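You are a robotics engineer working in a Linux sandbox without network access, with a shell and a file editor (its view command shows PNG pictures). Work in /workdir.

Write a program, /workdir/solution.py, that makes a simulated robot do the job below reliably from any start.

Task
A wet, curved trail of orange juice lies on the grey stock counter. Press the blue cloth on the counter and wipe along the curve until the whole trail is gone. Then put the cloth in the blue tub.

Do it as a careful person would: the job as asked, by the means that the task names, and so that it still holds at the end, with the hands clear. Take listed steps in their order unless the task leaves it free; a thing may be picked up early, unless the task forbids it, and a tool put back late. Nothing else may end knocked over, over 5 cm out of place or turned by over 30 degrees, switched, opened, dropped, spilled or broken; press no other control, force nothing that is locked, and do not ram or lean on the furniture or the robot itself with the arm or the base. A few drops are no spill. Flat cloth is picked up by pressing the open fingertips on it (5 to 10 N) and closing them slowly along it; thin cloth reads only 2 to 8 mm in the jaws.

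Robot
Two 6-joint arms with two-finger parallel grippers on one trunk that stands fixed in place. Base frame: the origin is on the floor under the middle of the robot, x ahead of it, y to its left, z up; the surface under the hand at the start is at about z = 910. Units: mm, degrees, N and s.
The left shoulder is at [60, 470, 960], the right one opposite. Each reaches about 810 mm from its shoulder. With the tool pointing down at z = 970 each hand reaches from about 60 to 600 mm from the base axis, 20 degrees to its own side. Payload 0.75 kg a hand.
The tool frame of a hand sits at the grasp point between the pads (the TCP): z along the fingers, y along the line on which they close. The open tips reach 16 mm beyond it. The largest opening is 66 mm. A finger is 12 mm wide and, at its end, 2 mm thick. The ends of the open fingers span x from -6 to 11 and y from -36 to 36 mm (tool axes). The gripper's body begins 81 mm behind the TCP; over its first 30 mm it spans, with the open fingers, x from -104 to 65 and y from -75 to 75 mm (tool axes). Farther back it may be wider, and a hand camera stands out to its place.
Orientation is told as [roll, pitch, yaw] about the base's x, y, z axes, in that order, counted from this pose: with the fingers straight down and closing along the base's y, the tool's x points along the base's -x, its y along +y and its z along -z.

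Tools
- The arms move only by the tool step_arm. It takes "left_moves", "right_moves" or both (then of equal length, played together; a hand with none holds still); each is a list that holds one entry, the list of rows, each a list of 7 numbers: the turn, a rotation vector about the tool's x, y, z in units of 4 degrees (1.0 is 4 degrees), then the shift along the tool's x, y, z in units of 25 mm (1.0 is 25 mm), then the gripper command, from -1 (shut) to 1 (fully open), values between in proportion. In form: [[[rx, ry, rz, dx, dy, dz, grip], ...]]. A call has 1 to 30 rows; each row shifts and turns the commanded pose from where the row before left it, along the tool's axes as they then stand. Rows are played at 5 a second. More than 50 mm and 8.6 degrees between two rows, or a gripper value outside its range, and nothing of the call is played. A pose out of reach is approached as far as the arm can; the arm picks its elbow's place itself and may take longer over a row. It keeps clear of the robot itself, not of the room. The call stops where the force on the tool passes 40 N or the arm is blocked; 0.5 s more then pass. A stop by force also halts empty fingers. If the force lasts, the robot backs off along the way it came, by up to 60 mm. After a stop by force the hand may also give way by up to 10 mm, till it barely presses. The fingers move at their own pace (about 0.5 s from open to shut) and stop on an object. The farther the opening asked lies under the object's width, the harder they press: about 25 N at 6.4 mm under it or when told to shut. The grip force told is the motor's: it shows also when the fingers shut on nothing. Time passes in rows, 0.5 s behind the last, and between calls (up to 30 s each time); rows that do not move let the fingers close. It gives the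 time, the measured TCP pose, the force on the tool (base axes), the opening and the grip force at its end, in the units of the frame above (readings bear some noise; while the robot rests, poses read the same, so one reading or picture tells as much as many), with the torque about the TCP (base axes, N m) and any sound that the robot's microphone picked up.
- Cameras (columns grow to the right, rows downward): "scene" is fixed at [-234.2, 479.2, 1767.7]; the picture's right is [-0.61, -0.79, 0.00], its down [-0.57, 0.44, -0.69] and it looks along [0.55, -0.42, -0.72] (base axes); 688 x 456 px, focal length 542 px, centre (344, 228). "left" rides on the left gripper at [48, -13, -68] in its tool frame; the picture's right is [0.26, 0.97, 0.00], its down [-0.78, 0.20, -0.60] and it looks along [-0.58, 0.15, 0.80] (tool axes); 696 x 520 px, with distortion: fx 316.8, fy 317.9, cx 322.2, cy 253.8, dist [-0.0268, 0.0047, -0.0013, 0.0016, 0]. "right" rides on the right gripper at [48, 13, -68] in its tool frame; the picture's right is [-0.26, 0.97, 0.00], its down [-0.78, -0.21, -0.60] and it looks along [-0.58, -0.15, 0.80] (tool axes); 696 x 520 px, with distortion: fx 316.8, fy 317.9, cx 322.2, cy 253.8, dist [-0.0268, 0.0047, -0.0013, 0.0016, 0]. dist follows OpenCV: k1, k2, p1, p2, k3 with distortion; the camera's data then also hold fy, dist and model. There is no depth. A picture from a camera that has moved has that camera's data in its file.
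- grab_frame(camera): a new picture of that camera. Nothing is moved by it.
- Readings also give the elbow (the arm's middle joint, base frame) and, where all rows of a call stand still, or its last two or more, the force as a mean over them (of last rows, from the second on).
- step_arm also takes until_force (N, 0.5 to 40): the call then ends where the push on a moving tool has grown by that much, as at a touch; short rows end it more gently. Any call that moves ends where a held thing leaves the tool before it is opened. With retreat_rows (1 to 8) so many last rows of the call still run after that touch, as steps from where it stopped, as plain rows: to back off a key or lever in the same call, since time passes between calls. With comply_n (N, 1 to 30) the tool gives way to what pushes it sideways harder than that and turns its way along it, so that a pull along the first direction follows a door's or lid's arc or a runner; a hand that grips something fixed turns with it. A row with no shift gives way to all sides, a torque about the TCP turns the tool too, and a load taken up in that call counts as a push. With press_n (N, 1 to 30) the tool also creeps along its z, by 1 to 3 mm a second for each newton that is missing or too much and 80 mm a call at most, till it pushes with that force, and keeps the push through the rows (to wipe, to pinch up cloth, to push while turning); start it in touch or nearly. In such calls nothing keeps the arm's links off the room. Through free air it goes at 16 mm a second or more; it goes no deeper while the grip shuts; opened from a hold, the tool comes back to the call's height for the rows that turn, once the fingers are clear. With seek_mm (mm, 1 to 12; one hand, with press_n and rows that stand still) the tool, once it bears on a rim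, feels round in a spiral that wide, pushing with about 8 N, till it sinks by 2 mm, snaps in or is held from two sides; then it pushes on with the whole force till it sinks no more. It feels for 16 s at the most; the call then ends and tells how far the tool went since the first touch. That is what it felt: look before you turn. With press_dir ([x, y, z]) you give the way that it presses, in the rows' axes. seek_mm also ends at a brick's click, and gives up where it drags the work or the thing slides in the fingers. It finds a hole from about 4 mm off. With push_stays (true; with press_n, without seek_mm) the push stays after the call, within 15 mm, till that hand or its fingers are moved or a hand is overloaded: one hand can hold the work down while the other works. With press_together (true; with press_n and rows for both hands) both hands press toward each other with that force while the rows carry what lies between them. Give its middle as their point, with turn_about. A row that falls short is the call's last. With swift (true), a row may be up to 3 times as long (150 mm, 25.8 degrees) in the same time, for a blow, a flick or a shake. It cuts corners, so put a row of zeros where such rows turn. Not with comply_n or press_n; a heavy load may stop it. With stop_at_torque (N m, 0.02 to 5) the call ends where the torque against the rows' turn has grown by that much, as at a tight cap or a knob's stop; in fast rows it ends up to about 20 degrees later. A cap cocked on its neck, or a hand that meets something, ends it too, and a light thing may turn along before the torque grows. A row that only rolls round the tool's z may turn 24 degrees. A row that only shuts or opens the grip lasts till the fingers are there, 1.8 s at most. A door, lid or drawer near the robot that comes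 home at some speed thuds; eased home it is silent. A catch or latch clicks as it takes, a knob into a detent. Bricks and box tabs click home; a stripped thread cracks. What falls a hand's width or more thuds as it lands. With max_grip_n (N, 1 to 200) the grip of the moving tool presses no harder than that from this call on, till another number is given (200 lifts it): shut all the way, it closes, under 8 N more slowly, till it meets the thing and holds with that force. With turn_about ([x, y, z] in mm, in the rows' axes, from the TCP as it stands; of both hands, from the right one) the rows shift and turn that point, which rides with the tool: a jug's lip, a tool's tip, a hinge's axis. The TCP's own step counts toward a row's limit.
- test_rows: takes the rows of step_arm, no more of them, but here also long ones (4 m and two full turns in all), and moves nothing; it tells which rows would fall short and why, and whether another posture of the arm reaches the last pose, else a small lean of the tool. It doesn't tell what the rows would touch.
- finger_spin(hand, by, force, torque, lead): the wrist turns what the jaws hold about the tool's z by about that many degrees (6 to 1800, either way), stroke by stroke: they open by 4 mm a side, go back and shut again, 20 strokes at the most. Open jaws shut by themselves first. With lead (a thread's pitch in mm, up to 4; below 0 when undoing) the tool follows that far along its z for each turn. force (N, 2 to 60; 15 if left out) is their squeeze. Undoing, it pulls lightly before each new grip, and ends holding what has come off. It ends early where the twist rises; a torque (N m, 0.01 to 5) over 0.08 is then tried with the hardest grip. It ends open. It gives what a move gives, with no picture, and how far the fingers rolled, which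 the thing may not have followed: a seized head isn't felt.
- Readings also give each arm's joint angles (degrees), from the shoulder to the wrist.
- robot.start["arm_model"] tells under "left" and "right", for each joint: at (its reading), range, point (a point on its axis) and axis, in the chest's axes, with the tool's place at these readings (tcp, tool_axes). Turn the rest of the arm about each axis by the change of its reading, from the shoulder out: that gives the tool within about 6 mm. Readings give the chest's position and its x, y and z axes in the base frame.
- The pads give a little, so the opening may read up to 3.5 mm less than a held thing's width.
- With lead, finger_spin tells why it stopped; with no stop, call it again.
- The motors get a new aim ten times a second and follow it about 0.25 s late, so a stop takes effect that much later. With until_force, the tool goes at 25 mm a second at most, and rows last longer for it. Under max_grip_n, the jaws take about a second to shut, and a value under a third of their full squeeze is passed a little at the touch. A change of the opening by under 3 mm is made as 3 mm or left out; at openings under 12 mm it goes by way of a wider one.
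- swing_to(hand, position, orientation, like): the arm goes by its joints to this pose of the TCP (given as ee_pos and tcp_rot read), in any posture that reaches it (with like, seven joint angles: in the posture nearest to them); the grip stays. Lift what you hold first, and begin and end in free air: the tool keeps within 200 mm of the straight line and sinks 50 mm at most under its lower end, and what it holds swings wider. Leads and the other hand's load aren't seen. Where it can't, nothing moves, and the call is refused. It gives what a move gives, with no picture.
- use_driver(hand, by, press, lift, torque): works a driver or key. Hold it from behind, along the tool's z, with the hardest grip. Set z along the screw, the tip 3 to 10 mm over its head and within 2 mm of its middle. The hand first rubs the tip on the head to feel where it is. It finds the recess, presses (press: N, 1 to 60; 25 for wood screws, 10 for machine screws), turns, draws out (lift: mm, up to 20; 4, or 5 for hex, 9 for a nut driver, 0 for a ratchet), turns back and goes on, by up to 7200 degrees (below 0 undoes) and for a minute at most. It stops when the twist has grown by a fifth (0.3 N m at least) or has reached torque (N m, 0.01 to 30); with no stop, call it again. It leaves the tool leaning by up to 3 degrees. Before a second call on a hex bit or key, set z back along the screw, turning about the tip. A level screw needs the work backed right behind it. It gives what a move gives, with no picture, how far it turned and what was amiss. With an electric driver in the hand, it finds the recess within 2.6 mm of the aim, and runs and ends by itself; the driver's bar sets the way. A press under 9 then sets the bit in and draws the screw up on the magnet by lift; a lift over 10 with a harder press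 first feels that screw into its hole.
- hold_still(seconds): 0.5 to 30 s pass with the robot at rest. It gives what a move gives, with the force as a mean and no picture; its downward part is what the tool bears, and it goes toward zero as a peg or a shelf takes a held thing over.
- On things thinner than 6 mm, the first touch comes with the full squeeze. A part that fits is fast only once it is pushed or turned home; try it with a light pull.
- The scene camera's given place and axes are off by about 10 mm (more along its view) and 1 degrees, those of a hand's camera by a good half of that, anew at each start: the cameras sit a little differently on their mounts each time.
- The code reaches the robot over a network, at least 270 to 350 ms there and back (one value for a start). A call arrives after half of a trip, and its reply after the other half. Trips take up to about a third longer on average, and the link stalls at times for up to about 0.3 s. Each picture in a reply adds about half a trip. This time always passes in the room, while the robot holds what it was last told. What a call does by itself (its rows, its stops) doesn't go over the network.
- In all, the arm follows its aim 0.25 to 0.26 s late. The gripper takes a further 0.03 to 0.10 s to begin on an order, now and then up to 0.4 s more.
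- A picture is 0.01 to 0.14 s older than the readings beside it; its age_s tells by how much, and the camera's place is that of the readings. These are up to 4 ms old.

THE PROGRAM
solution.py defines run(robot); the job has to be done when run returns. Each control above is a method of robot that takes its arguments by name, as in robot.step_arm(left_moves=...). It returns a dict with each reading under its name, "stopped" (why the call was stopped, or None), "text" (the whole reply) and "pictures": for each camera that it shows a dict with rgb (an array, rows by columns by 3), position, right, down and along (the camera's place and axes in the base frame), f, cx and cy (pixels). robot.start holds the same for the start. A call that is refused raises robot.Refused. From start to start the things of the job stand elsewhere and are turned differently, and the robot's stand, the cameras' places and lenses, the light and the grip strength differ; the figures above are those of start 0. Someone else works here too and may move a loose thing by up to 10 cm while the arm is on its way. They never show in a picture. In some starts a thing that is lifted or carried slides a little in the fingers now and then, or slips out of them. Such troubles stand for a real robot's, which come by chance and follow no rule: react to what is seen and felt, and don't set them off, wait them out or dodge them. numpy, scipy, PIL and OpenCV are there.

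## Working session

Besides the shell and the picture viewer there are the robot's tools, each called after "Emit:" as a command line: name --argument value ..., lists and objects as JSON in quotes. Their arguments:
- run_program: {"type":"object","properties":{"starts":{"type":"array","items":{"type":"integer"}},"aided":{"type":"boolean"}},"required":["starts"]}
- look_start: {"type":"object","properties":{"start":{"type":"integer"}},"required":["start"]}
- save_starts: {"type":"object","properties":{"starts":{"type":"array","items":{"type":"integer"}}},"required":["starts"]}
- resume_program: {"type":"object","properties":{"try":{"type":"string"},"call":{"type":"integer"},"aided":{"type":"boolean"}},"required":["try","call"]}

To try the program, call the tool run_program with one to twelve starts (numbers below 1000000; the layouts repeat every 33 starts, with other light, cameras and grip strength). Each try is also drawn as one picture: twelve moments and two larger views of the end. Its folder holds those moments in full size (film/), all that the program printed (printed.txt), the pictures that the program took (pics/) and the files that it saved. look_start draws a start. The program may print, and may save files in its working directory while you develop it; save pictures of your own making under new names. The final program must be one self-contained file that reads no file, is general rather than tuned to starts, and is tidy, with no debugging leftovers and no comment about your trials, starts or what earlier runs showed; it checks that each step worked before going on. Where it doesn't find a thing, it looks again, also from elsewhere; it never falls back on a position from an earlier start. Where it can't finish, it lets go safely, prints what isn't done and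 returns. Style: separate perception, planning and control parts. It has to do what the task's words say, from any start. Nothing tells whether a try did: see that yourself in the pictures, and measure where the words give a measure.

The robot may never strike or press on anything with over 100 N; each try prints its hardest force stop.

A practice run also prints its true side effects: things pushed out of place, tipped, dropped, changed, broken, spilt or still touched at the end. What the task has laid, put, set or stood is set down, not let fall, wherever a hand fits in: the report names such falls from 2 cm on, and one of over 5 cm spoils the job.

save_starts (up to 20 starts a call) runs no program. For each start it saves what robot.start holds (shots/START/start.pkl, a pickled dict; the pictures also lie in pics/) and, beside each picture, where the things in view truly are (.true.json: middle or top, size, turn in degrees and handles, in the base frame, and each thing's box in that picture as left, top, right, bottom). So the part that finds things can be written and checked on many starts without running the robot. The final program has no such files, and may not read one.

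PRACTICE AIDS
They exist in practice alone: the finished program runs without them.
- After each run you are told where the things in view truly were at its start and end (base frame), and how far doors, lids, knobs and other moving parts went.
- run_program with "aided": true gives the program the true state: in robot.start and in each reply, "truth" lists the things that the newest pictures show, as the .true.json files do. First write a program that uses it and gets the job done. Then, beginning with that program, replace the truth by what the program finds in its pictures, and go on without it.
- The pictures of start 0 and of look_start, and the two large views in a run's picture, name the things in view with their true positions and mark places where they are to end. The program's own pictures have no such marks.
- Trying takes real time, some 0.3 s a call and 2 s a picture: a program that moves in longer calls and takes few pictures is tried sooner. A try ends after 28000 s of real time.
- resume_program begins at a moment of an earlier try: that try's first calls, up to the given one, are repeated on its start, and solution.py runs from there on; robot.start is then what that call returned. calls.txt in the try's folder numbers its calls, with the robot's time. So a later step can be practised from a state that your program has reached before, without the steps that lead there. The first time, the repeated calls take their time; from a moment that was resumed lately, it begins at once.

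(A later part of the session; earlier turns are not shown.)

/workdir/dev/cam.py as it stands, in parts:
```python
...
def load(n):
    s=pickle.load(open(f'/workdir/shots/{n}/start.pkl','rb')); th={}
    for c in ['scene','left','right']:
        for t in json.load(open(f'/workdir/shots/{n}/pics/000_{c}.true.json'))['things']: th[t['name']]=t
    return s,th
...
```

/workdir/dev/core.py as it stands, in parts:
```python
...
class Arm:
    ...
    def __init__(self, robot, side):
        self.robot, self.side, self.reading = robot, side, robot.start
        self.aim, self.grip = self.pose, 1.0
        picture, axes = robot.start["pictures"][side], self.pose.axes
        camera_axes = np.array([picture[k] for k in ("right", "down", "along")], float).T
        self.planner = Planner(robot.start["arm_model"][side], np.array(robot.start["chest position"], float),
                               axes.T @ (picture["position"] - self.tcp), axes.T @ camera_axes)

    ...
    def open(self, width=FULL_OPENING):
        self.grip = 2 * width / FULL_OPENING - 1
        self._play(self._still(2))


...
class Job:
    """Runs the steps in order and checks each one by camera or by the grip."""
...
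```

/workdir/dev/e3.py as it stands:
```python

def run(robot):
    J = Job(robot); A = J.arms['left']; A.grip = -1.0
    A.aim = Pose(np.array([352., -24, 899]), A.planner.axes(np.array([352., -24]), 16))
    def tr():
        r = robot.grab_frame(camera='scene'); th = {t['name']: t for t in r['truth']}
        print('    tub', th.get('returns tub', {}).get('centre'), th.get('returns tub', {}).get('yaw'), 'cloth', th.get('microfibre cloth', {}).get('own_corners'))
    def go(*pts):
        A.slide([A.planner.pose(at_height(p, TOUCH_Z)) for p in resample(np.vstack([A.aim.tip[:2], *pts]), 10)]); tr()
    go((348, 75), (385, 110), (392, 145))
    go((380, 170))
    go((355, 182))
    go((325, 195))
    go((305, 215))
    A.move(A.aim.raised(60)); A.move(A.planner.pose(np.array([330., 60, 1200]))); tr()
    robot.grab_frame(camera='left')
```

Emit:
resume_program --try "004_start5" --call 13 --aided true

```text
start 5: the program crashed; ended at 31 s after 0 calls; force stops 0; side effects: cloth is still touched; cloth was laid on the spill, not wiped over it; picture: runs/005_start5/film.png
truly, at the start (base frame, mm): microfibre cloth middle [401.0, -121.0, 913.0], its own corners [[248.0, 20.0, 913.0], [260.0, -264.0, 913.0], [546.0, -257.0, 913.0], [534.0, 27.0, 915.0]], 100% lying open; returns tub middle [410.0, 321.0, 945.0], turned -77.0 degrees; measuring jug middle [640.0, -180.0, 982.0], turned 110.0 degrees
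truly, at the end (base frame, mm): microfibre cloth middle [400.0, -118.0, 914.0], its own corners [[277.0, 33.0, 914.0], [258.0, -247.0, 913.0], [544.0, -252.0, 913.0], [505.0, 28.0, 915.0]], 91% lying open; returns tub middle [410.0, 321.0, 945.0], turned -77.0 degrees; ink pad middle [670.0, 80.0, 918.0], turned -90.0 degrees; measuring jug middle [640.0, -180.0, 982.0], turned 110.0 degrees; lid middle [680.0, -400.0, 1149.0], turned -100.0 degrees; cleaner bottle middle [680.0, -400.0, 1034.0], turned -100.0 degrees; left stock counter cupboard door middle [269.0, -29.0, 510.0], turned to 0.0 degrees (shut 0.0, open 94.0)
truly, parts that move: top stock counter drawer slides from 0 (shut) to 475 (open) mm: 0 at the start, 0 to 0 on the way, 0 at the end; stapler arm turns from 0 (shut) to 9 (open) degrees: -0 at the start, -0 to -0 on the way, -0 at the end; left stock counter cupboard door turns from 0 (shut) to 94 (open) degrees: 0 at the start, 0 to 0 on the way, 0 at the end
Traceback (most recent call last):
  File "solution.py", line 939, in run
    J = Job(robot); A = J.arms['left']; A.grip = -1.0
  File "solution.py", line 704, in __init__
    self.arms = {side: Arm(robot, side) for side in ("left", "right")}
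                       ~~~^^^^^^^^^^^^^
  File "solution.py", line 587, in __init__
    picture, axes = robot.start["pictures"][side], self.pose.axes
                    ~~~~~~~~~~~~~~~~~~~~~~~^^^^^^
KeyError: 'left'
```

```bash
cd /workdir/dev; python3 - <<'EOF'
s=open('e3.py').read()
s=s.replace("    J = Job(robot);","""    robot.start['pictures'] = {c: robot.grab_frame(camera=c)['pictures'][c] for c in ('left', 'right')}
    if 'arm_model' not in robot.start: robot.start['arm_model'] = MODEL
    J = Job(robot);""")
import pickle
s='\nMODEL = '+repr(pickle.load(open('../shots/5/start.pkl','rb'))['arm_model'])+'\n'+s
open('e3.py','w').write(s)
EOF
cat core.py dbg.py e3.py > ../solution.py
```

```text
(no output)
```

Emit:
resume_program --try "004_start5" --call 13 --aided true

```text
start 5: the program ran to its end; ended at 51 s after 16 calls; force stops 0; side effects: cloth is still touched; picture: runs/006_start5/film.png
truly, at the start (base frame, mm): microfibre cloth middle [401.0, -121.0, 913.0], its own corners [[248.0, 20.0, 913.0], [260.0, -264.0, 913.0], [546.0, -257.0, 913.0], [534.0, 27.0, 915.0]], 100% lying open; returns tub middle [410.0, 321.0, 945.0], turned -77.0 degrees; measuring jug middle [640.0, -180.0, 982.0], turned 110.0 degrees
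truly, at the end (base frame, mm): microfibre cloth middle [336.0, 50.0, 1097.0], its own corners [[300.0, 119.0, 1132.0], [284.0, -3.0, 994.0], [391.0, 31.0, 940.0], [308.0, 11.0, 1060.0]], 16% lying open; returns tub middle [399.0, 343.0, 945.0], turned -86.0 degrees; lid middle [680.0, -400.0, 1149.0], turned -100.0 degrees; cleaner bottle middle [680.0, -400.0, 1034.0], turned -100.0 degrees; ink pad middle [670.0, 80.0, 918.0], turned -90.0 degrees
  t=36 l n=20 P tip=[392. 130. 911.] aim=[392. 145. 899.] tilt=2 F=[ 11. -18.  14.] w=6.0
    tub [410.0, 321.0, 945.0] -77.0 cloth [[300.0, 175.0, 915.0], [230.0, -40.0, 913.0], [495.0, -143.0, 913.0], [543.0, 136.0, 915.0]]
  t=39 l n=4 P tip=[383. 157. 912.] aim=[380. 170. 900.] tilt=2 F=[ 14. -17.  14.] w=6.2
    tub [410.0, 321.0, 945.0] -77.0 cloth [[289.0, 196.0, 914.0], [233.0, -25.0, 913.0], [505.0, -110.0, 913.0], [535.0, 172.0, 915.0]]
  t=41 l n=4 P tip=[364. 173. 911.] aim=[355. 182. 899.] tilt=2 F=[ 16. -14.  13.] w=6.2
    tub [408.0, 325.0, 945.0] -78.0 cloth [[274.0, 218.0, 914.0], [235.0, -25.0, 913.0], [514.0, -80.0, 913.0], [516.0, 203.0, 915.0]]
  t=43 l n=5 P tip=[334. 187. 912.] aim=[325. 195. 900.] tilt=2 F=[ 14. -12.  14.] w=6.2
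    tub [401.0, 336.0, 945.0] -83.0 cloth [[250.0, 240.0, 914.0], [236.0, -30.0, 913.0], [520.0, -44.0, 913.0], [482.0, 236.0, 915.0]]
  t=45 l n=4 P tip=[314. 205. 912.] aim=[305. 215. 900.] tilt=2 F=[ 15. -14.  14.] w=6.2
    tub [399.0, 343.0, 945.0] -86.0 cloth [[227.0, 254.0, 914.0], [228.0, -17.0, 913.0], [512.0, -19.0, 913.0], [460.0, 245.0, 927.0]]
  t=47 l n=3   tip=[305. 213. 953.] aim=[305. 215. 960.] tilt=1 F=[ -1.   1. -10.] w=6.2
  t=50 l n=11   tip=[ 330.   59. 1205.] aim=[ 330.   60. 1200.] tilt=38 F=[-10.  16. -16.] w=6.2
    tub [399.0, 343.0, 945.0] -86.0 cloth [[300.0, 119.0, 1132.0], [283.0, -6.0, 995.0], [385.0, 31.0, 939.0], [306.0, 12.0, 1060.0]]
```

```bash
cd /workdir/dev; ls -la; cat build.sh; cat p0_head.py; cat p1_view.py
```

```text
total 164
drwxr-xr-x 2 agent agent  4096 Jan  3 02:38 .
drwxr-xr-x 7 agent agent  4096 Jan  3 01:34 ..
-rw-r--r-- 1 agent agent   185 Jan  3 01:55 build.sh
-rw-r--r-- 1 agent agent  1393 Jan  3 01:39 cam.py
-rw-r--r-- 1 agent agent 40118 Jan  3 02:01 core.py
-rw-r--r-- 1 agent agent  1333 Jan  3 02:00 dbg.py
-rw-r--r-- 1 agent agent  1386 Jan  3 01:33 e1.py
-rw-r--r-- 1 agent agent  1990 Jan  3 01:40 e2.py
-rw-r--r-- 1 agent agent  2412 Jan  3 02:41 e3.py
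-rw-r--r-- 1 agent agent  2729 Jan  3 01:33 lib0.py
-rw-r--r-- 1 agent agent  1121 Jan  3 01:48 p0_head.py
-rw-r--r-- 1 agent agent 17011 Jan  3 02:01 p1_view.py
-rw-r--r-- 1 agent agent  6773 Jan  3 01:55 p2_plan.py
-rw-r--r-- 1 agent agent  5480 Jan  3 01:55 p3_ctl.py
-rw-r--r-- 1 agent agent  9733 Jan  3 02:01 p4_job.py
-rw-r--r-- 1 agent agent   532 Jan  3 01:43 sheet.py
-rw-r--r-- 1 agent agent   669 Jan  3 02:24 sv.py
-rw-r--r-- 1 agent agent   778 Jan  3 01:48 t1.py
-rw-r--r-- 1 agent agent   923 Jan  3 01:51 t2.py
-rw-r--r-- 1 agent agent  1345 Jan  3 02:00 t3.py
-rw-r--r-- 1 agent agent   580 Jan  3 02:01 t4.py
-rw-r--r-- 1 agent agent   610 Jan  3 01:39 v1.py
-rw-r--r-- 1 agent agent  1278 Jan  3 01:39 v2.py
-rw-r--r-- 1 agent agent   849 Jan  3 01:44 v3.py
cd /workdir/dev; cat p0_head.py p1_view.py p2_plan.py p3_ctl.py p4_job.py > core.py
if [ "$1" = final ]; then cp core.py ../solution.py; else cat core.py dbg.py $1 > ../solution.py; fi
"""Wipe a curved trail of juice off the counter with the cloth, then put the cloth in the tub.

Perception turns camera pictures into top-down maps of the counter, planning turns these into
fingertip paths, control plays the paths on the arms, and Job runs and checks the steps.
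Units are mm, degrees and N; positions are in the base frame.
"""
from dataclasses import dataclass

import cv2
import numpy as np
from scipy import ndimage
from scipy.optimize import least_squares, minimize
from scipy.sparse.csgraph import dijkstra
from scipy.spatial.distance import cdist
from scipy.spatial.transform import Rotation

COUNTER_Z = 910.0
TUB_SIZE = np.array([200.0, 170.0])
TUB_HEIGHT = 70.0
RIM_Z = COUNTER_Z + TUB_HEIGHT
UP = np.array([0.0, 0.0, 1.0])


def unit(v):
    return np.asarray(v, float) / max(np.linalg.norm(v), 1e-9)


def at_height(xy, z):
    return np.array([xy[0], xy[1], z], float)


def rotation(degrees):
    """Matrix of a rotation vector given in degrees."""
    return Rotation.from_rotvec(degrees, degrees=True).as_matrix()


def plane_rotation(degrees):
    return rotation(UP * degrees)[:2, :2]


# ======================================================================================
# Perception
# ======================================================================================

CELL = 2.0
MAP_ORIGIN = np.array([120.0, -640.0])
MAP_SHAPE = (330, 720)
MAP_XY = np.stack(np.indices(MAP_SHAPE), -1) * CELL + MAP_ORIGIN


def to_cell(xy):
    return (np.asarray(xy, float) - MAP_ORIGIN) / CELL


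def map_values(grid, xy):
    """The map's values at these places."""
    cells = np.clip(np.round(to_cell(xy)).astype(int), 0, np.array(MAP_SHAPE) - 1)
    return grid[cells[..., 0], cells[..., 1]]


def outline_mask(points):
    """Map of the convex hull of these places."""
    hull = cv2.convexHull(np.round(to_cell(points)[:, ::-1] * 16).astype(np.int32))
    return cv2.fillConvexPoly(np.zeros(MAP_SHAPE, np.uint8), hull, 1, shift=4) > 0


def depth_inside(mask):
    return cv2.distanceTransform(mask.astype(np.uint8), cv2.DIST_L2, 5) * CELL


def grow(mask, mm):
    return depth_inside(~mask) <= mm


def shrink(mask, mm):
    return depth_inside(mask) > mm


def area(mask):
    return np.count_nonzero(mask) * CELL ** 2


def blobs(mask, min_area):
    """The connected parts of a mask, largest first."""
    count, labels, stats, _ = cv2.connectedComponentsWithStats(mask.astype(np.uint8))
    sizes = stats[:, cv2.CC_STAT_AREA] * CELL ** 2
    return [labels == i for i in sorted(range(1, count), key=lambda i: -sizes[i]) if sizes[i] >= min_area]


def hit_plane(position, rays, z):
    return (position + rays * ((z - position[2]) / rays[..., 2:]))[..., :2]


class View:
    """One picture with its camera pose, classified by colour on a top-down map of the counter."""

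    def __init__(self, camera, picture, pivot=None, limbs=(), correction=(0, 0, 0, 0, 0, 0)):
        self.camera, self.picture, self.limbs = camera, picture, limbs
        self.told_position = np.array(picture["position"], float)
        self.told_axes = np.array([picture[k] for k in ("right", "down", "along")], float).T
        self.pivot = self.told_position if pivot is None else np.array(pivot, float)
        self.correct(correction)

    def pose(self, correction):
        """Camera position and axes after a shift and a turn about the pivot."""
        turn = rotation(correction[3:])
        return self.pivot + correction[:3] + turn @ (self.told_position - self.pivot), turn @ self.told_axes

    def correct(self, correction):
        self.correction = np.array(correction, float)
        self.position, self.axes = self.pose(self.correction)
        self._classify()

    def rays(self, xy):
        """Directions, in the camera's axes, to these places on the counter."""
        xy = np.asarray(xy, float)
        points = np.concatenate([xy, np.full(xy.shape[:-1] + (1,), COUNTER_Z)], -1)
        return (points - self.position) @ self.axes

    def on_map(self, xy, z):
        """Where points at height z appear on the map."""
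        eye = self.position
        return eye[:2] + (np.asarray(xy) - eye[:2]) * (eye[2] - COUNTER_Z) / max(eye[2] - z, 10.0)

    def off_map(self, xy, z):
        """Where things seen at these map places are if they lie at height z."""
        eye = self.position
        return eye[:2] + (np.asarray(xy) - eye[:2]) * (eye[2] - z) / (eye[2] - COUNTER_Z)

    def _pixels(self, rays):
        pic = self.picture
        x, y = np.moveaxis(rays[..., :2] / np.maximum(rays[..., 2:], 1e-3), -1, 0)
        r2 = np.minimum(x * x + y * y, 4.0)
        if pic.get("dist") is not None:
            k1, k2, p1, p2, k3 = pic["dist"]
            gain = 1 + r2 * (k1 + r2 * (k2 + r2 * k3))
            x, y = (x * gain + 2 * p1 * x * y + p2 * (r2 + 2 * x * x),
                    y * gain + 2 * p2 * x * y + p1 * (r2 + 2 * y * y))
        u = np.where(r2 < 4.0, pic["cx"] + pic["f"] * x, -1.0)
        v = np.where(r2 < 4.0, pic["cy"] + (pic.get("fy") or pic["f"]) * y, -1.0)
        return u.astype(np.float32), v.astype(np.float32)

    def _behind_arms(self):
        hidden = np.zeros(MAP_SHAPE, np.uint8)
        for start, end, radius in self.limbs:
            for point in np.linspace(start, end, 10):
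                distance = np.linalg.norm(point - self.position)
                drop = max(self.position[2] - point[2], 50.0)
                size = radius * distance * (self.position[2] - COUNTER_Z) / drop ** 2
                row, column = np.round(to_cell(self.on_map(point[:2], point[2]))).astype(int)
                cv2.circle(hidden, (int(column), int(row)), int(size / CELL), 1, -1)
        return hidden > 0

    def _classify(self):
        rgb = np.asarray(self.picture["rgb"], np.float32)
        cell_in_pixels = CELL * self.picture["f"] / max(self.position[2] - COUNTER_Z, 50.0)
        rgb = cv2.GaussianBlur(rgb, (0, 0), 0.35 * cell_in_pixels)
        u, v = self._pixels(self.rays(MAP_XY))
        self.seen = (u > 1) & (v > 1) & (u < rgb.shape[1] - 2) & (v < rgb.shape[0] - 2)
        self.top = cv2.remap(rgb, u, v, cv2.INTER_LINEAR, borderMode=cv2.BORDER_REPLICATE)

        logs = np.log(cv2.GaussianBlur(self.top, (0, 0), 1.0) + 4)
        colour = np.stack([logs[..., 0] - logs[..., 1], logs[..., 2] - logs[..., 1], logs.mean(-1)], -1)
        grey = self.seen & (np.abs(colour[..., 0] - 0.1) < 0.2) & (np.abs(colour[..., 1] + 0.1) < 0.2)
        grey &= colour[..., 2] > 4.2
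        if area(grey) > 2000:
            colour -= np.median(colour[grey], 0)
        else:
            colour -= np.array([0.1, -0.1, 4.8], np.float32)
        red, blue, light = np.moveaxis(colour, -1, 0)

        self.orangeness = red - blue
        lit = self.seen & (light > -0.5)
        self.counter = lit & (np.abs(red) < 0.11) & (np.abs(blue) < 0.13)
        self.counter &= ~self._behind_arms() | shrink(light > -0.15, 4.0)
        self.warm = lit & (red > -0.45 * blue) & (red < 0.42) & (blue < 0) & (blue > -0.55)
        self.juice = self.warm & (self.orangeness > 0.36)
        self.vivid = self.seen & (red > 0.3) & (self.orangeness > 0.9)
        bluish = self.seen & (blue - red > 0.24) & (blue > 0.1) & (light > -1.6)
        self.cloth = bluish & (blue + 0.65 * red > 0.215)
        self.tub = bluish & ~self.cloth & (red < -0.08)

        shade = np.log(self.top.mean(-1) + 4)
        self.texture = cv2.GaussianBlur(shade, (0, 0), 0.6) - cv2.GaussianBlur(shade, (0, 0), 2.5)
        self.texture *= shrink(self.counter, 4.0)


def match_texture(a, b, search):
    """Rays of two views that meet the same patch of the counter's speckle."""
    half, reach = 14, int(search / CELL)
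    clear = cv2.blur(a.counter.astype(np.float32), (2 * half + 1, 2 * half + 1)) > 0.95
    clear &= grow(shrink(b.counter, 10.0), search / 2)
    border = half + reach
    wide = np.pad(b.texture, border)
    cells = np.argwhere(clear[half:-half:half, half:-half:half]) * half + half
    pairs = []
    for i, j in cells[::max(1, len(cells) // 80)]:
        patch = a.texture[i - half:i + half + 1, j - half:j + half + 1]
        score = cv2.matchTemplate(wide[i:i + 2 * border + 1, j:j + 2 * border + 1], patch, cv2.TM_CCORR)
        r, c = np.unravel_index(np.argmax(score), score.shape)
        if not (0 < r < 2 * reach and 0 < c < 2 * reach):
            continue
        peak = score[r - 1:r + 2, c - 1:c + 2].copy()
        twin = wide[i + r:i + r + 2 * half + 1, j + c:j + c + 2 * half + 1]
        score[max(r - 3, 0):r + 4, max(c - 3, 0):c + 4] = 0
        if peak[1, 1] > max(1.35 * score.max(), 0.3 * np.linalg.norm(patch) * np.linalg.norm(twin)):
            fine = [(p[2] - p[0]) / (4 * p[1] - 2 * p[0] - 2 * p[2] + 1e-9) for p in (peak[:, 1], peak[1])]
            pairs.append([MAP_XY[i, j], MAP_XY[i, j] + (np.array([r, c]) - reach + fine) * CELL])
    if len(pairs) < 6:
        return None
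    here, there = np.array(pairs, np.float32).transpose(1, 0, 2)
    _, agree = cv2.estimateAffine2D(here.copy(), there.copy(), ransacReprojThreshold=5.0)
    agree = agree.ravel() > 0
    return (a.rays(here[agree]), b.rays(there[agree])) if agree.sum() >= 6 else None


def align(views, fixed=()):
    """Correct the views' camera poses so that the counter looks the same in all and in the fixed ones."""
    every = list(views) + list(fixed)
    spread = np.array([[12, 12, 12, 1, 1, 1] if v.camera == "scene" else [4, 4, 4, 3, 3, 3] for v in views])

    def residuals(x, links):
        x = x.reshape(-1, 6)
        poses = [v.pose(c) for v, c in zip(views, x)] + [(v.position, v.axes) for v in fixed]
        gaps = np.concatenate([hit_plane(poses[i][0], ra @ poses[i][1].T, COUNTER_Z)
                               - hit_plane(poses[j][0], rb @ poses[j][1].T, COUNTER_Z)
                               for i, j, ra, rb in links]).ravel()
        return np.concatenate([gaps / (4 + gaps ** 2) ** 0.25, (x / spread).ravel()])

    for search in (70.0, 30.0):
        matches = [(i, j, match_texture(every[i], every[j], search))
                   for i in range(len(views)) for j in range(i + 1, len(every))]
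        links = [(i, j, *rays) for i, j, rays in matches if rays is not None]
        if not links:
            return
        start = np.concatenate([v.correction for v in views])
        fit = least_squares(residuals, start, args=(links,), x_scale=spread.ravel(), max_nfev=25)
        for view, correction in zip(views, fit.x.reshape(-1, 6)):
            view.correct(correction)


@dataclass
class Tub:
    centre: np.ndarray
    yaw: float

    def corners(self, margin=0.0):
        signs = np.array([[1, 1], [1, -1], [-1, -1], [-1, 1]])
        return self.centre + signs * (TUB_SIZE / 2 + margin) @ plane_rotation(self.yaw).T

    def clearance(self, xy):
        """Distance of places from the tub's wall; negative inside."""
        over = np.abs((np.asarray(xy) - self.centre) @ plane_rotation(self.yaw)) - TUB_SIZE / 2
        return np.linalg.norm(np.maximum(over, 0), axis=-1) + np.minimum(over.max(-1), 0)

    def silhouette(self, view):
        return np.vstack([self.corners(-2.0), view.on_map(self.corners(-2.0), RIM_Z)])


def find_tub(views, earlier=None):
    """Fit the tub's box so that its outline covers tub-blue but no bare counter; None if it isn't seen.

    An earlier fit is kept for as long as it explains the views about as well.
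    """
    sums, guesses = [], []
    for view in views:
        parts = blobs(shrink(view.tub, 4.0), 2500)
        if not parts or view.position[2] < RIM_Z + 60:
            continue
        blue = view.tub & grow(np.any(parts, 0), 8.0)
        sums.append((view, np.cumsum(blue.astype(np.float32) - view.counter, 1)))
        guesses.append((area(parts[0]), view.off_map(MAP_XY[parts[0]].mean(0), COUNTER_Z + TUB_HEIGHT / 2)))
    if not guesses:
        return None
    rows = np.arange(MAP_SHAPE[0])

    def cost(x):
        total = 0.0
        for view, running in sums:
            hull = cv2.convexHull(to_cell(Tub(x[:2], x[2]).silhouette(view)).astype(np.float32))[:, 0]
            a, b = hull[:, None], np.roll(hull, 1, 0)[:, None]
            t = (rows - a[..., 0]) / (b[..., 0] - a[..., 0] + 1e-6)
            cut = np.where((t >= 0) & (t <= 1), a[..., 1] + t * (b[..., 1] - a[..., 1]), np.nan)
            hit = ~np.isnan(cut).all(0)
            for sign, side in ((1, np.nanmin), (-1, np.nanmax)):
                columns = side(cut[:, hit], 0) - 0.5
                total += sign * ndimage.map_coordinates(running, [rows[hit], columns], order=1, mode="nearest").sum()
        return total

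    guess = max(guesses, key=lambda g: g[0])[1]
    starts = [np.array([*guess, yaw]) for yaw in range(0, 180, 30)]
    fits = [minimize(cost, x, method="Nelder-Mead",
                     options={"initial_simplex": np.vstack([x, x + np.diag([25, 25, 15])]), "xatol": 0.7, "fatol": 5})
            for x in starts]
    best = min(fits, key=lambda f: f.fun)
    if earlier is not None and (cost([*earlier.centre, earlier.yaw]) - best.fun) * CELL ** 2 < 700 * len(sums):
        return earlier
    return Tub(best.x[:2], best.x[2] % 180) if -best.fun * CELL ** 2 > 6000 else None


def bare_counter(views):
    return np.any([shrink(view.counter, 3.0) for view in views], 0)


@dataclass
class Cloth:
    mask: np.ndarray

    @property
    def centre(self):
        return MAP_XY[self.mask].mean(0)

    @property
    def lies_flat(self):
        return area(self.mask) > 60000

    def has_moved(self, views):
        return area(shrink(self.mask, 12.0) & bare_counter(views)) > 0.03 * area(self.mask)


def find_cloth(views):
    """The largest cloth-blue patch, with the pieces that something in front has cut off from it."""
    bare = bare_counter(views)
    blue = np.any([view.cloth for view in views], 0) & ~bare
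    parts = blobs(grow(shrink(blue, 3.0), 3.0), 600)
    if not parts or area(parts[0]) < 5000:
        return None
    mask = parts[0]
    for part in parts[1:]:
        bridge = outline_mask(MAP_XY[mask | part]) & ~outline_mask(MAP_XY[mask]) & ~part
        if area(bridge & bare) <= 0.25 * area(bridge) and cdist(MAP_XY[part][::20], MAP_XY[mask][::50]).min() < 150:
            mask = mask | part
    mask = ndimage.binary_fill_holes(outline_mask(MAP_XY[mask]) & ~bare)
    return Cloth(mask) if area(mask) > 9000 else None


def find_trail(views, witnesses=1):
    """Map of the juice: the largest thin orange patch amid bare counter, with the drops next to it.

    It must not be part of a vividly orange thing, and so many views must show it at the same place.
    """
    bare = bare_counter(views)
    votes = np.sum([view.juice & ~grow(shrink(view.vivid, 3.0), 40.0) for view in views], 0)
    parts = [part for part in blobs(grow(shrink((votes > 0) & ~bare, 2.0), 2.0), 60)
             if bare[grow(part, 16.0) & ~grow(part, 8.0)].mean() > 0.45
             and depth_inside(part).max() < 35 and np.median(votes[part]) >= witnesses]
    if not parts or area(parts[0]) < 1200:
        return None
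    near = grow(parts[0], 40.0)
    return np.any([part for part in parts if (part & near).any()], 0)


def find_residue(views, trail, tub):
    """Juice still seen on and around the trail's place, and the share of that place which is in view."""
    around = grow(trail, 35.0) & (tub.clearance(MAP_XY) > -4)
    residue, visible = np.zeros(MAP_SHAPE, bool), np.zeros(MAP_SHAPE, bool)
    for view in views:
        weight = view.counter.astype(np.float32)
        background = (cv2.GaussianBlur(view.orangeness * weight, (0, 0), 15)
                      / (cv2.GaussianBlur(weight, (0, 0), 15) + 1e-4))
        residue |= view.warm & (view.orangeness - background > 0.12) & (view.orangeness > 0.08)
        visible |= view.counter | view.juice
    spots = blobs(residue & around, 40)
    open_part = trail & (tub.clearance(MAP_XY) > 8)
    return (np.any(spots, 0) if spots else None), visible[open_part].mean()


def centre_line(mask, start_near):
    """Points along the middle of a thin patch, from the end that is nearer to start_near."""
    points = MAP_XY[mask]
    points = points[::max(1, len(points) // 400)]
    gaps = cdist(points, points)
    graph = np.where(gaps < 10, gaps, 3 * gaps)
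    along = dijkstra(graph, indices=np.argmax(dijkstra(graph, indices=0)))
    slices = (along // 12).astype(int)
    line = np.array([points[slices == i].mean(0) for i in np.unique(slices)])
    line[1:-1] = (line[:-2] + 2 * line[1:-1] + line[2:]) / 4
    return line if np.linalg.norm(line[0] - start_near) < np.linalg.norm(line[-1] - start_near) else line[::-1]


def cloth_outside(view, tub):
    """Area of cloth in the tub and area that hangs out of it, as seen from above."""
    gap = tub.clearance(view.off_map(MAP_XY, RIM_Z))
    within = outline_mask(tub.silhouette(view)) & (gap < 6)
    parts = [part for part in blobs(shrink(view.cloth, 2.0), 300) if (part & within).any()]
    cloth = np.any(parts, 0) if parts else np.zeros(MAP_SHAPE, bool)
    return area(cloth & within), area(cloth & ~within)


class Eyes:
    """Takes pictures and ties them all to one frame by the counter's texture."""

    def __init__(self, robot, arms):
        self.robot, self.arms = robot, arms
        self.references = []
        self.scene_correction = np.zeros(6)

    def view(self, camera, reading):
        picture = reading["pictures"][camera]
        if camera != "scene":
            return View(camera, picture, pivot=self.arms[camera].tcp)
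        limbs = [limb for arm in self.arms.values() for limb in arm.limbs()]
        return View(camera, picture, limbs=limbs, correction=self.scene_correction)

    def calibrate(self, views):
        """Align these views with each other and keep them as references for later ones."""
        align(views)
        self.references = list(views)
        self.scene_correction = next(v.correction for v in views if v.camera == "scene")

    def look(self, *cameras):
        views = [self.view(camera, self.robot.grab_frame(camera=camera)) for camera in cameras]
        for view in views:
            if view.camera != "scene":
                align([view], self.references)
        return views
```

```bash
cd /workdir/dev; cat p2_plan.py; cat p3_ctl.py
```

```text
# ======================================================================================
# Planning
# ======================================================================================

FINGERTIP = 16.0
TOOL_DOWN = np.diag([-1.0, 1.0, -1.0])
TOUCH_Z = COUNTER_Z + 4.0
FULL_OPENING = 66.0
PINCH_MARGIN = 45.0


@dataclass
class Pose:
    """Where the fingertips are, with the tool's axes as columns."""
    tip: np.ndarray
    axes: np.ndarray

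    @property
    def tcp(self):
        return self.tip - FINGERTIP * self.axes[:, 2]

    def raised(self, mm):
        return Pose(self.tip + mm * UP, self.axes)


def hand_points(opening):
    """Points on the fingers, the camera and the gripper's body, from the fingertips, in tool axes."""
    fingers = [[x * (9 + 0.17 * back), y * (opening / 2 + 4 + min(0.55 * back, 38)), -back]
               for back in np.linspace(0, 90, 10) for x in (-1, 0, 1) for y in (-1, 0, 1)]
    camera = [[x, y, -73] for x in (36, 60) for y in (-25, 0, 25)]
    body = [[x, y, -97] for x in (-104, -50, 0, 65) for y in (-75, -25, 25, 75)]
    return np.array(fingers + camera + body, float)


class Planner:
    """Chooses poses and paths that one arm reaches without touching the tub."""

    def __init__(self, model, chest, camera_place, camera_axes):
        shoulder, elbow, wrist = (np.array(model["point"][i], float) for i in (1, 3, 5))
        self.shoulder = shoulder + chest
        self.upper, self.fore = np.linalg.norm(elbow - shoulder), np.linalg.norm(wrist - elbow)
        self.hand = np.linalg.norm(model["tcp"] - wrist) + FINGERTIP
        self.max_bend = model["range"][5][1] - 6.0
        self.camera_place = camera_place
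        self.free_sight = unit(camera_axes[:, 2] - 0.35 * camera_axes[:, 1])

    def axes(self, xy, tilt, yaw=None):
        """Fingers down, their tips leaning away from the shoulder by tilt."""
        out = unit(xy[:2] - self.shoulder[:2])
        yaw = np.degrees(np.arctan2(out[1], out[0])) if yaw is None else yaw
        return rotation(tilt * np.array([out[1], -out[0], 0.0])) @ rotation(yaw * UP) @ TOOL_DOWN

    def effort(self, pose, tilt):
        """Grows with the tilt and as the arm nears full stretch; infinite out of reach."""
        wrist = pose.tip - self.hand * pose.axes[:, 2] - self.shoulder
        span = np.linalg.norm(wrist)
        stretch = span / (self.upper + self.fore)
        if not 0.3 < stretch < 0.96:
            return np.inf
        fold = np.arccos((self.fore ** 2 + span ** 2 - self.upper ** 2) / (2 * self.fore * span))
        if np.degrees(np.arcsin(wrist[2] / span) - fold) + 90 - tilt > self.max_bend:
            return np.inf
        return abs(tilt) / 30 + 40 * max(stretch - 0.9, 0.0)

    @staticmethod
    def clears(pose, tub, opening):
        points = pose.tip + hand_points(opening) @ pose.axes.T
        low = points[points[:, 2] < RIM_Z + 10]
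        if tub is None or not len(low):
            return True
        gap = tub.clearance(low[:, :2])
        return gap.min() > 12 or gap.max() < -12

    def pose(self, tip, tub=None, opening=0.0, yaw=None):
        """The easiest pose with the fingertips there, or None."""
        max_tilt = np.interp(tip[2] - COUNTER_Z, [20, 150], [32, 65])
        options = []
        for tilt in np.arange(-20, max_tilt + 1, 2):
            pose = Pose(np.array(tip, float), self.axes(tip, tilt, yaw))
            options.append((self.effort(pose, tilt), pose))
        options.sort(key=lambda option: option[0])
        return next((pose for effort, pose in options if effort < np.inf and self.clears(pose, tub, opening)), None)

    def pose_near(self, tip, tub=None, opening=0.0, yaw=None):
        """As pose, but drawn in toward the shoulder as far as the reach asks for."""
        inward = at_height(unit(self.shoulder[:2] - tip[:2]), 0.0)
        poses = (self.pose(tip + inward * mm, tub, opening, yaw) for mm in range(0, 400, 10))
        return next((pose for pose in poses if pose is not None), None)

    def viewpoint(self, xy, height):
        """A pose whose camera sees this place past the fingers from that high above the counter."""
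        options = []
        for tilt in range(0, 50, 3):
            axes = self.axes(xy, tilt, yaw=0.0)
            sight = axes @ self.free_sight
            camera = at_height(xy, COUNTER_Z) + sight * height / sight[2]
            pose = Pose(camera + axes @ (FINGERTIP * UP - self.camera_place), axes)
            options.append((self.effort(pose, tilt), pose))
        effort, pose = min(options, key=lambda option: option[0])
        return pose if effort < np.inf else None

    def pinch(self, cloth, near, tub):
        """The reachable pose on the cloth that is closest to this place, with both fingertips well on it."""
        depth = depth_inside(cloth.mask)
        places = MAP_XY[::4, ::4][depth[::4, ::4] >= min(PINCH_MARGIN, 0.7 * depth.max())]
        for xy in places[np.argsort(np.linalg.norm(places - near, axis=1))]:
            if np.linalg.norm(xy - self.shoulder[:2]) < self.upper + self.fore + self.hand / 2:
                pose = self.pose(at_height(xy, TOUCH_Z), tub, FULL_OPENING)
                if pose is not None:
                    return pose
        return None

    def stroke(self, line, tub):
        """Poses along a line on the counter, bent aside at the tub and cut off where the reach ends."""
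        poses = []
        for xy in line:
            away = unit([tub.clearance(xy + step) - tub.clearance(xy - step) for step in np.eye(2)])
            tries = (at_height(xy + away * mm, TOUCH_Z) for mm in range(0, 100, 4))
            tips = [tip for tip in tries if tub.clearance(tip[:2]) > 0]
            if self.pose(at_height(xy, TOUCH_Z)) is None:
                break
            pose = next((p for p in (self.pose(tip, tub) for tip in tips) if p is not None), None)
            if pose is None:
                break
            poses.append(pose)
        return poses


def resample(line, step):
    line = np.asarray(line, float)
    run = np.concatenate([[0], np.cumsum(np.linalg.norm(np.diff(line, axis=0), axis=1))])
    marks = np.linspace(0, run[-1], int(run[-1] / step) + 2)
    return np.stack([np.interp(marks, run, column) for column in line.T], -1)


def wiping_line(start, curve, overrun=30.0):
    """From the pinch to the curve, along it, and a little past its end."""
    line = np.vstack([start, curve])
    heading = unit(line[-1] - line[max(len(line) - 5, 0)])
    return resample(np.vstack([line, line[-1] + overrun * heading]), 10.0)


def hanging_length(cloth, xy):
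    """How far the cloth will hang below a pinch at this place."""
    farthest = np.linalg.norm(MAP_XY[cloth.mask] - xy, axis=1).max()
    return farthest if cloth.lies_flat else max(farthest, 260.0)


# ======================================================================================
# Control
# ======================================================================================

ROW_MM, ROW_DEGREES, MAX_ROWS = 25.0, 4.0, 30
PRESS_N = 7.0
PRESS_SINK = 12.0
EMPTY_WIDTH = 1.5


class Setback(Exception):
    """A step didn't work; it may be tried again."""


class Arm:
    """Plays poses on one arm and keeps track of what it was last told."""

    def __init__(self, robot, side):
        self.robot, self.side, self.reading = robot, side, robot.start
        self.aim, self.grip = self.pose, 1.0
        picture, axes = robot.start["pictures"][side], self.pose.axes
        camera_axes = np.array([picture[k] for k in ("right", "down", "along")], float).T
        self.planner = Planner(robot.start["arm_model"][side], np.array(robot.start["chest position"], float),
                               axes.T @ (picture["position"] - self.tcp), axes.T @ camera_axes)

    @property
    def tcp(self):
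        return np.array(self.reading[self.side + "_ee_pos"], float)

    @property
    def pose(self):
        axes = Rotation.from_euler("xyz", self.reading[self.side + "_tcp_rot"], degrees=True).as_matrix() @ TOOL_DOWN
        return Pose(self.tcp + FINGERTIP * axes[:, 2], axes)

    @property
    def holds(self):
        return self.grip == -1.0 and self.reading[self.side + "_gripper_width"] > EMPTY_WIDTH

    def limbs(self):
        """The arm as thick lines: start, end, radius."""
        pose, elbow = self.pose, np.array(self.reading[self.side + "_elbow"], float)
        x, y, z = pose.axes.T
        wrist, palm = pose.tip - self.planner.hand * z, pose.tip - 115 * z
        return [(self.planner.shoulder, elbow, 50), (elbow, wrist, 50), (wrist, palm, 45),
                (palm - 60 * y, palm + 60 * y, 35), (palm, palm - 85 * x, 35)]

    def _rows(self, poses, speed):
        rows = []
        for goal in poses:
            start = self.aim
            turn = Rotation.from_matrix(start.axes.T @ goal.axes).as_rotvec(degrees=True)
            count = int(max(np.linalg.norm(goal.tip - start.tip) / (0.2 * speed), np.linalg.norm(turn) / 5) + 0.99)
            for i in range(1, count + 1):
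                pose = Pose(start.tip + (goal.tip - start.tip) * i / count, start.axes @ rotation(turn * i / count))
                shift = self.aim.axes.T @ (pose.tcp - self.aim.tcp)
                rows.append([*(turn / count / ROW_DEGREES), *(shift / ROW_MM), self.grip])
                self.aim = pose
        return rows

    def _still(self, count):
        return [[0.0] * 6 + [self.grip]] * count

    def _play(self, rows, press=False):
        held = self.holds
        for first in range(0, len(rows), MAX_ROWS):
            options = {"press_n": PRESS_N, "press_dir": (-self.pose.axes[2]).tolist()} if press else {}
            moves = [[[float(v) for v in row] for row in rows[first:first + MAX_ROWS]]]
            try:
                self.reading = self.robot.step_arm(**{self.side + "_moves": moves}, **options)
                trouble = self.reading["stopped"]
            except self.robot.Refused as refusal:
                trouble = str(refusal)
            if not trouble and held and self.grip == -1.0 and not self.holds:
                trouble = "the cloth slipped out"
            if trouble:
                self.aim = self.pose
                raise Setback(f"{self.side} arm: {trouble}")
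        if press:
            self.aim = Pose(at_height(self.aim.tip, self.pose.tip[2] - PRESS_SINK), self.aim.axes)

    def move(self, *poses, speed=150.0, tolerance=12.0):
        """Through free air along these poses; what the arm then lacks of the last one is made up for."""
        if any(pose is None for pose in poses):
            raise Setback(f"{self.side} arm: a pose is out of reach")
        self._play(self._rows(poses, speed) + self._still(1))
        for _ in range(2):
            if np.linalg.norm(self.pose.tip - poses[-1].tip) <= tolerance:
                break
            self.aim = Pose(self.aim.tip + 0.8 * (self.pose.tip - self.aim.tip), self.aim.axes)
            self._play(self._rows(poses[-1:], speed / 2) + self._still(1))

    def wait(self, seconds):
        self._play(self._still(int(5 * seconds)))

    def press_down(self):
        """Sink until the fingertips bear on what lies on the counter."""
        for _ in range(4):
            height = self.pose.tip[2]
            self._play(self._still(8), press=True)
            if height - self.pose.tip[2] < 3 or self.pose.tip[2] < TOUCH_Z + 5:
                break
        if not -15 < self.pose.tip[2] - TOUCH_Z < 35:
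            raise Setback(f"{self.side} arm: the fingertips didn't come to rest on the counter")

    def slide(self, poses, speed=55.0):
        """Along these poses while pressing down."""
        level = [Pose(at_height(pose.tip, self.aim.tip[2]), pose.axes) for pose in poses]
        self._play(self._rows(level, speed) + self._still(1), press=True)

    def pinch(self):
        """Close slowly along the cloth while pressing on it."""
        rows = [[0.0] * 6 + [grip] for grip in np.linspace(self.grip, -1.0, 11)[1:]]
        self.grip = -1.0
        self._play(rows + self._still(2), press=True)
        if not self.holds:
            raise Setback(f"{self.side} arm: the pinch caught no cloth")

    def open(self, width=FULL_OPENING):
        self.grip = 2 * width / FULL_OPENING - 1
        self._play(self._still(2))
```

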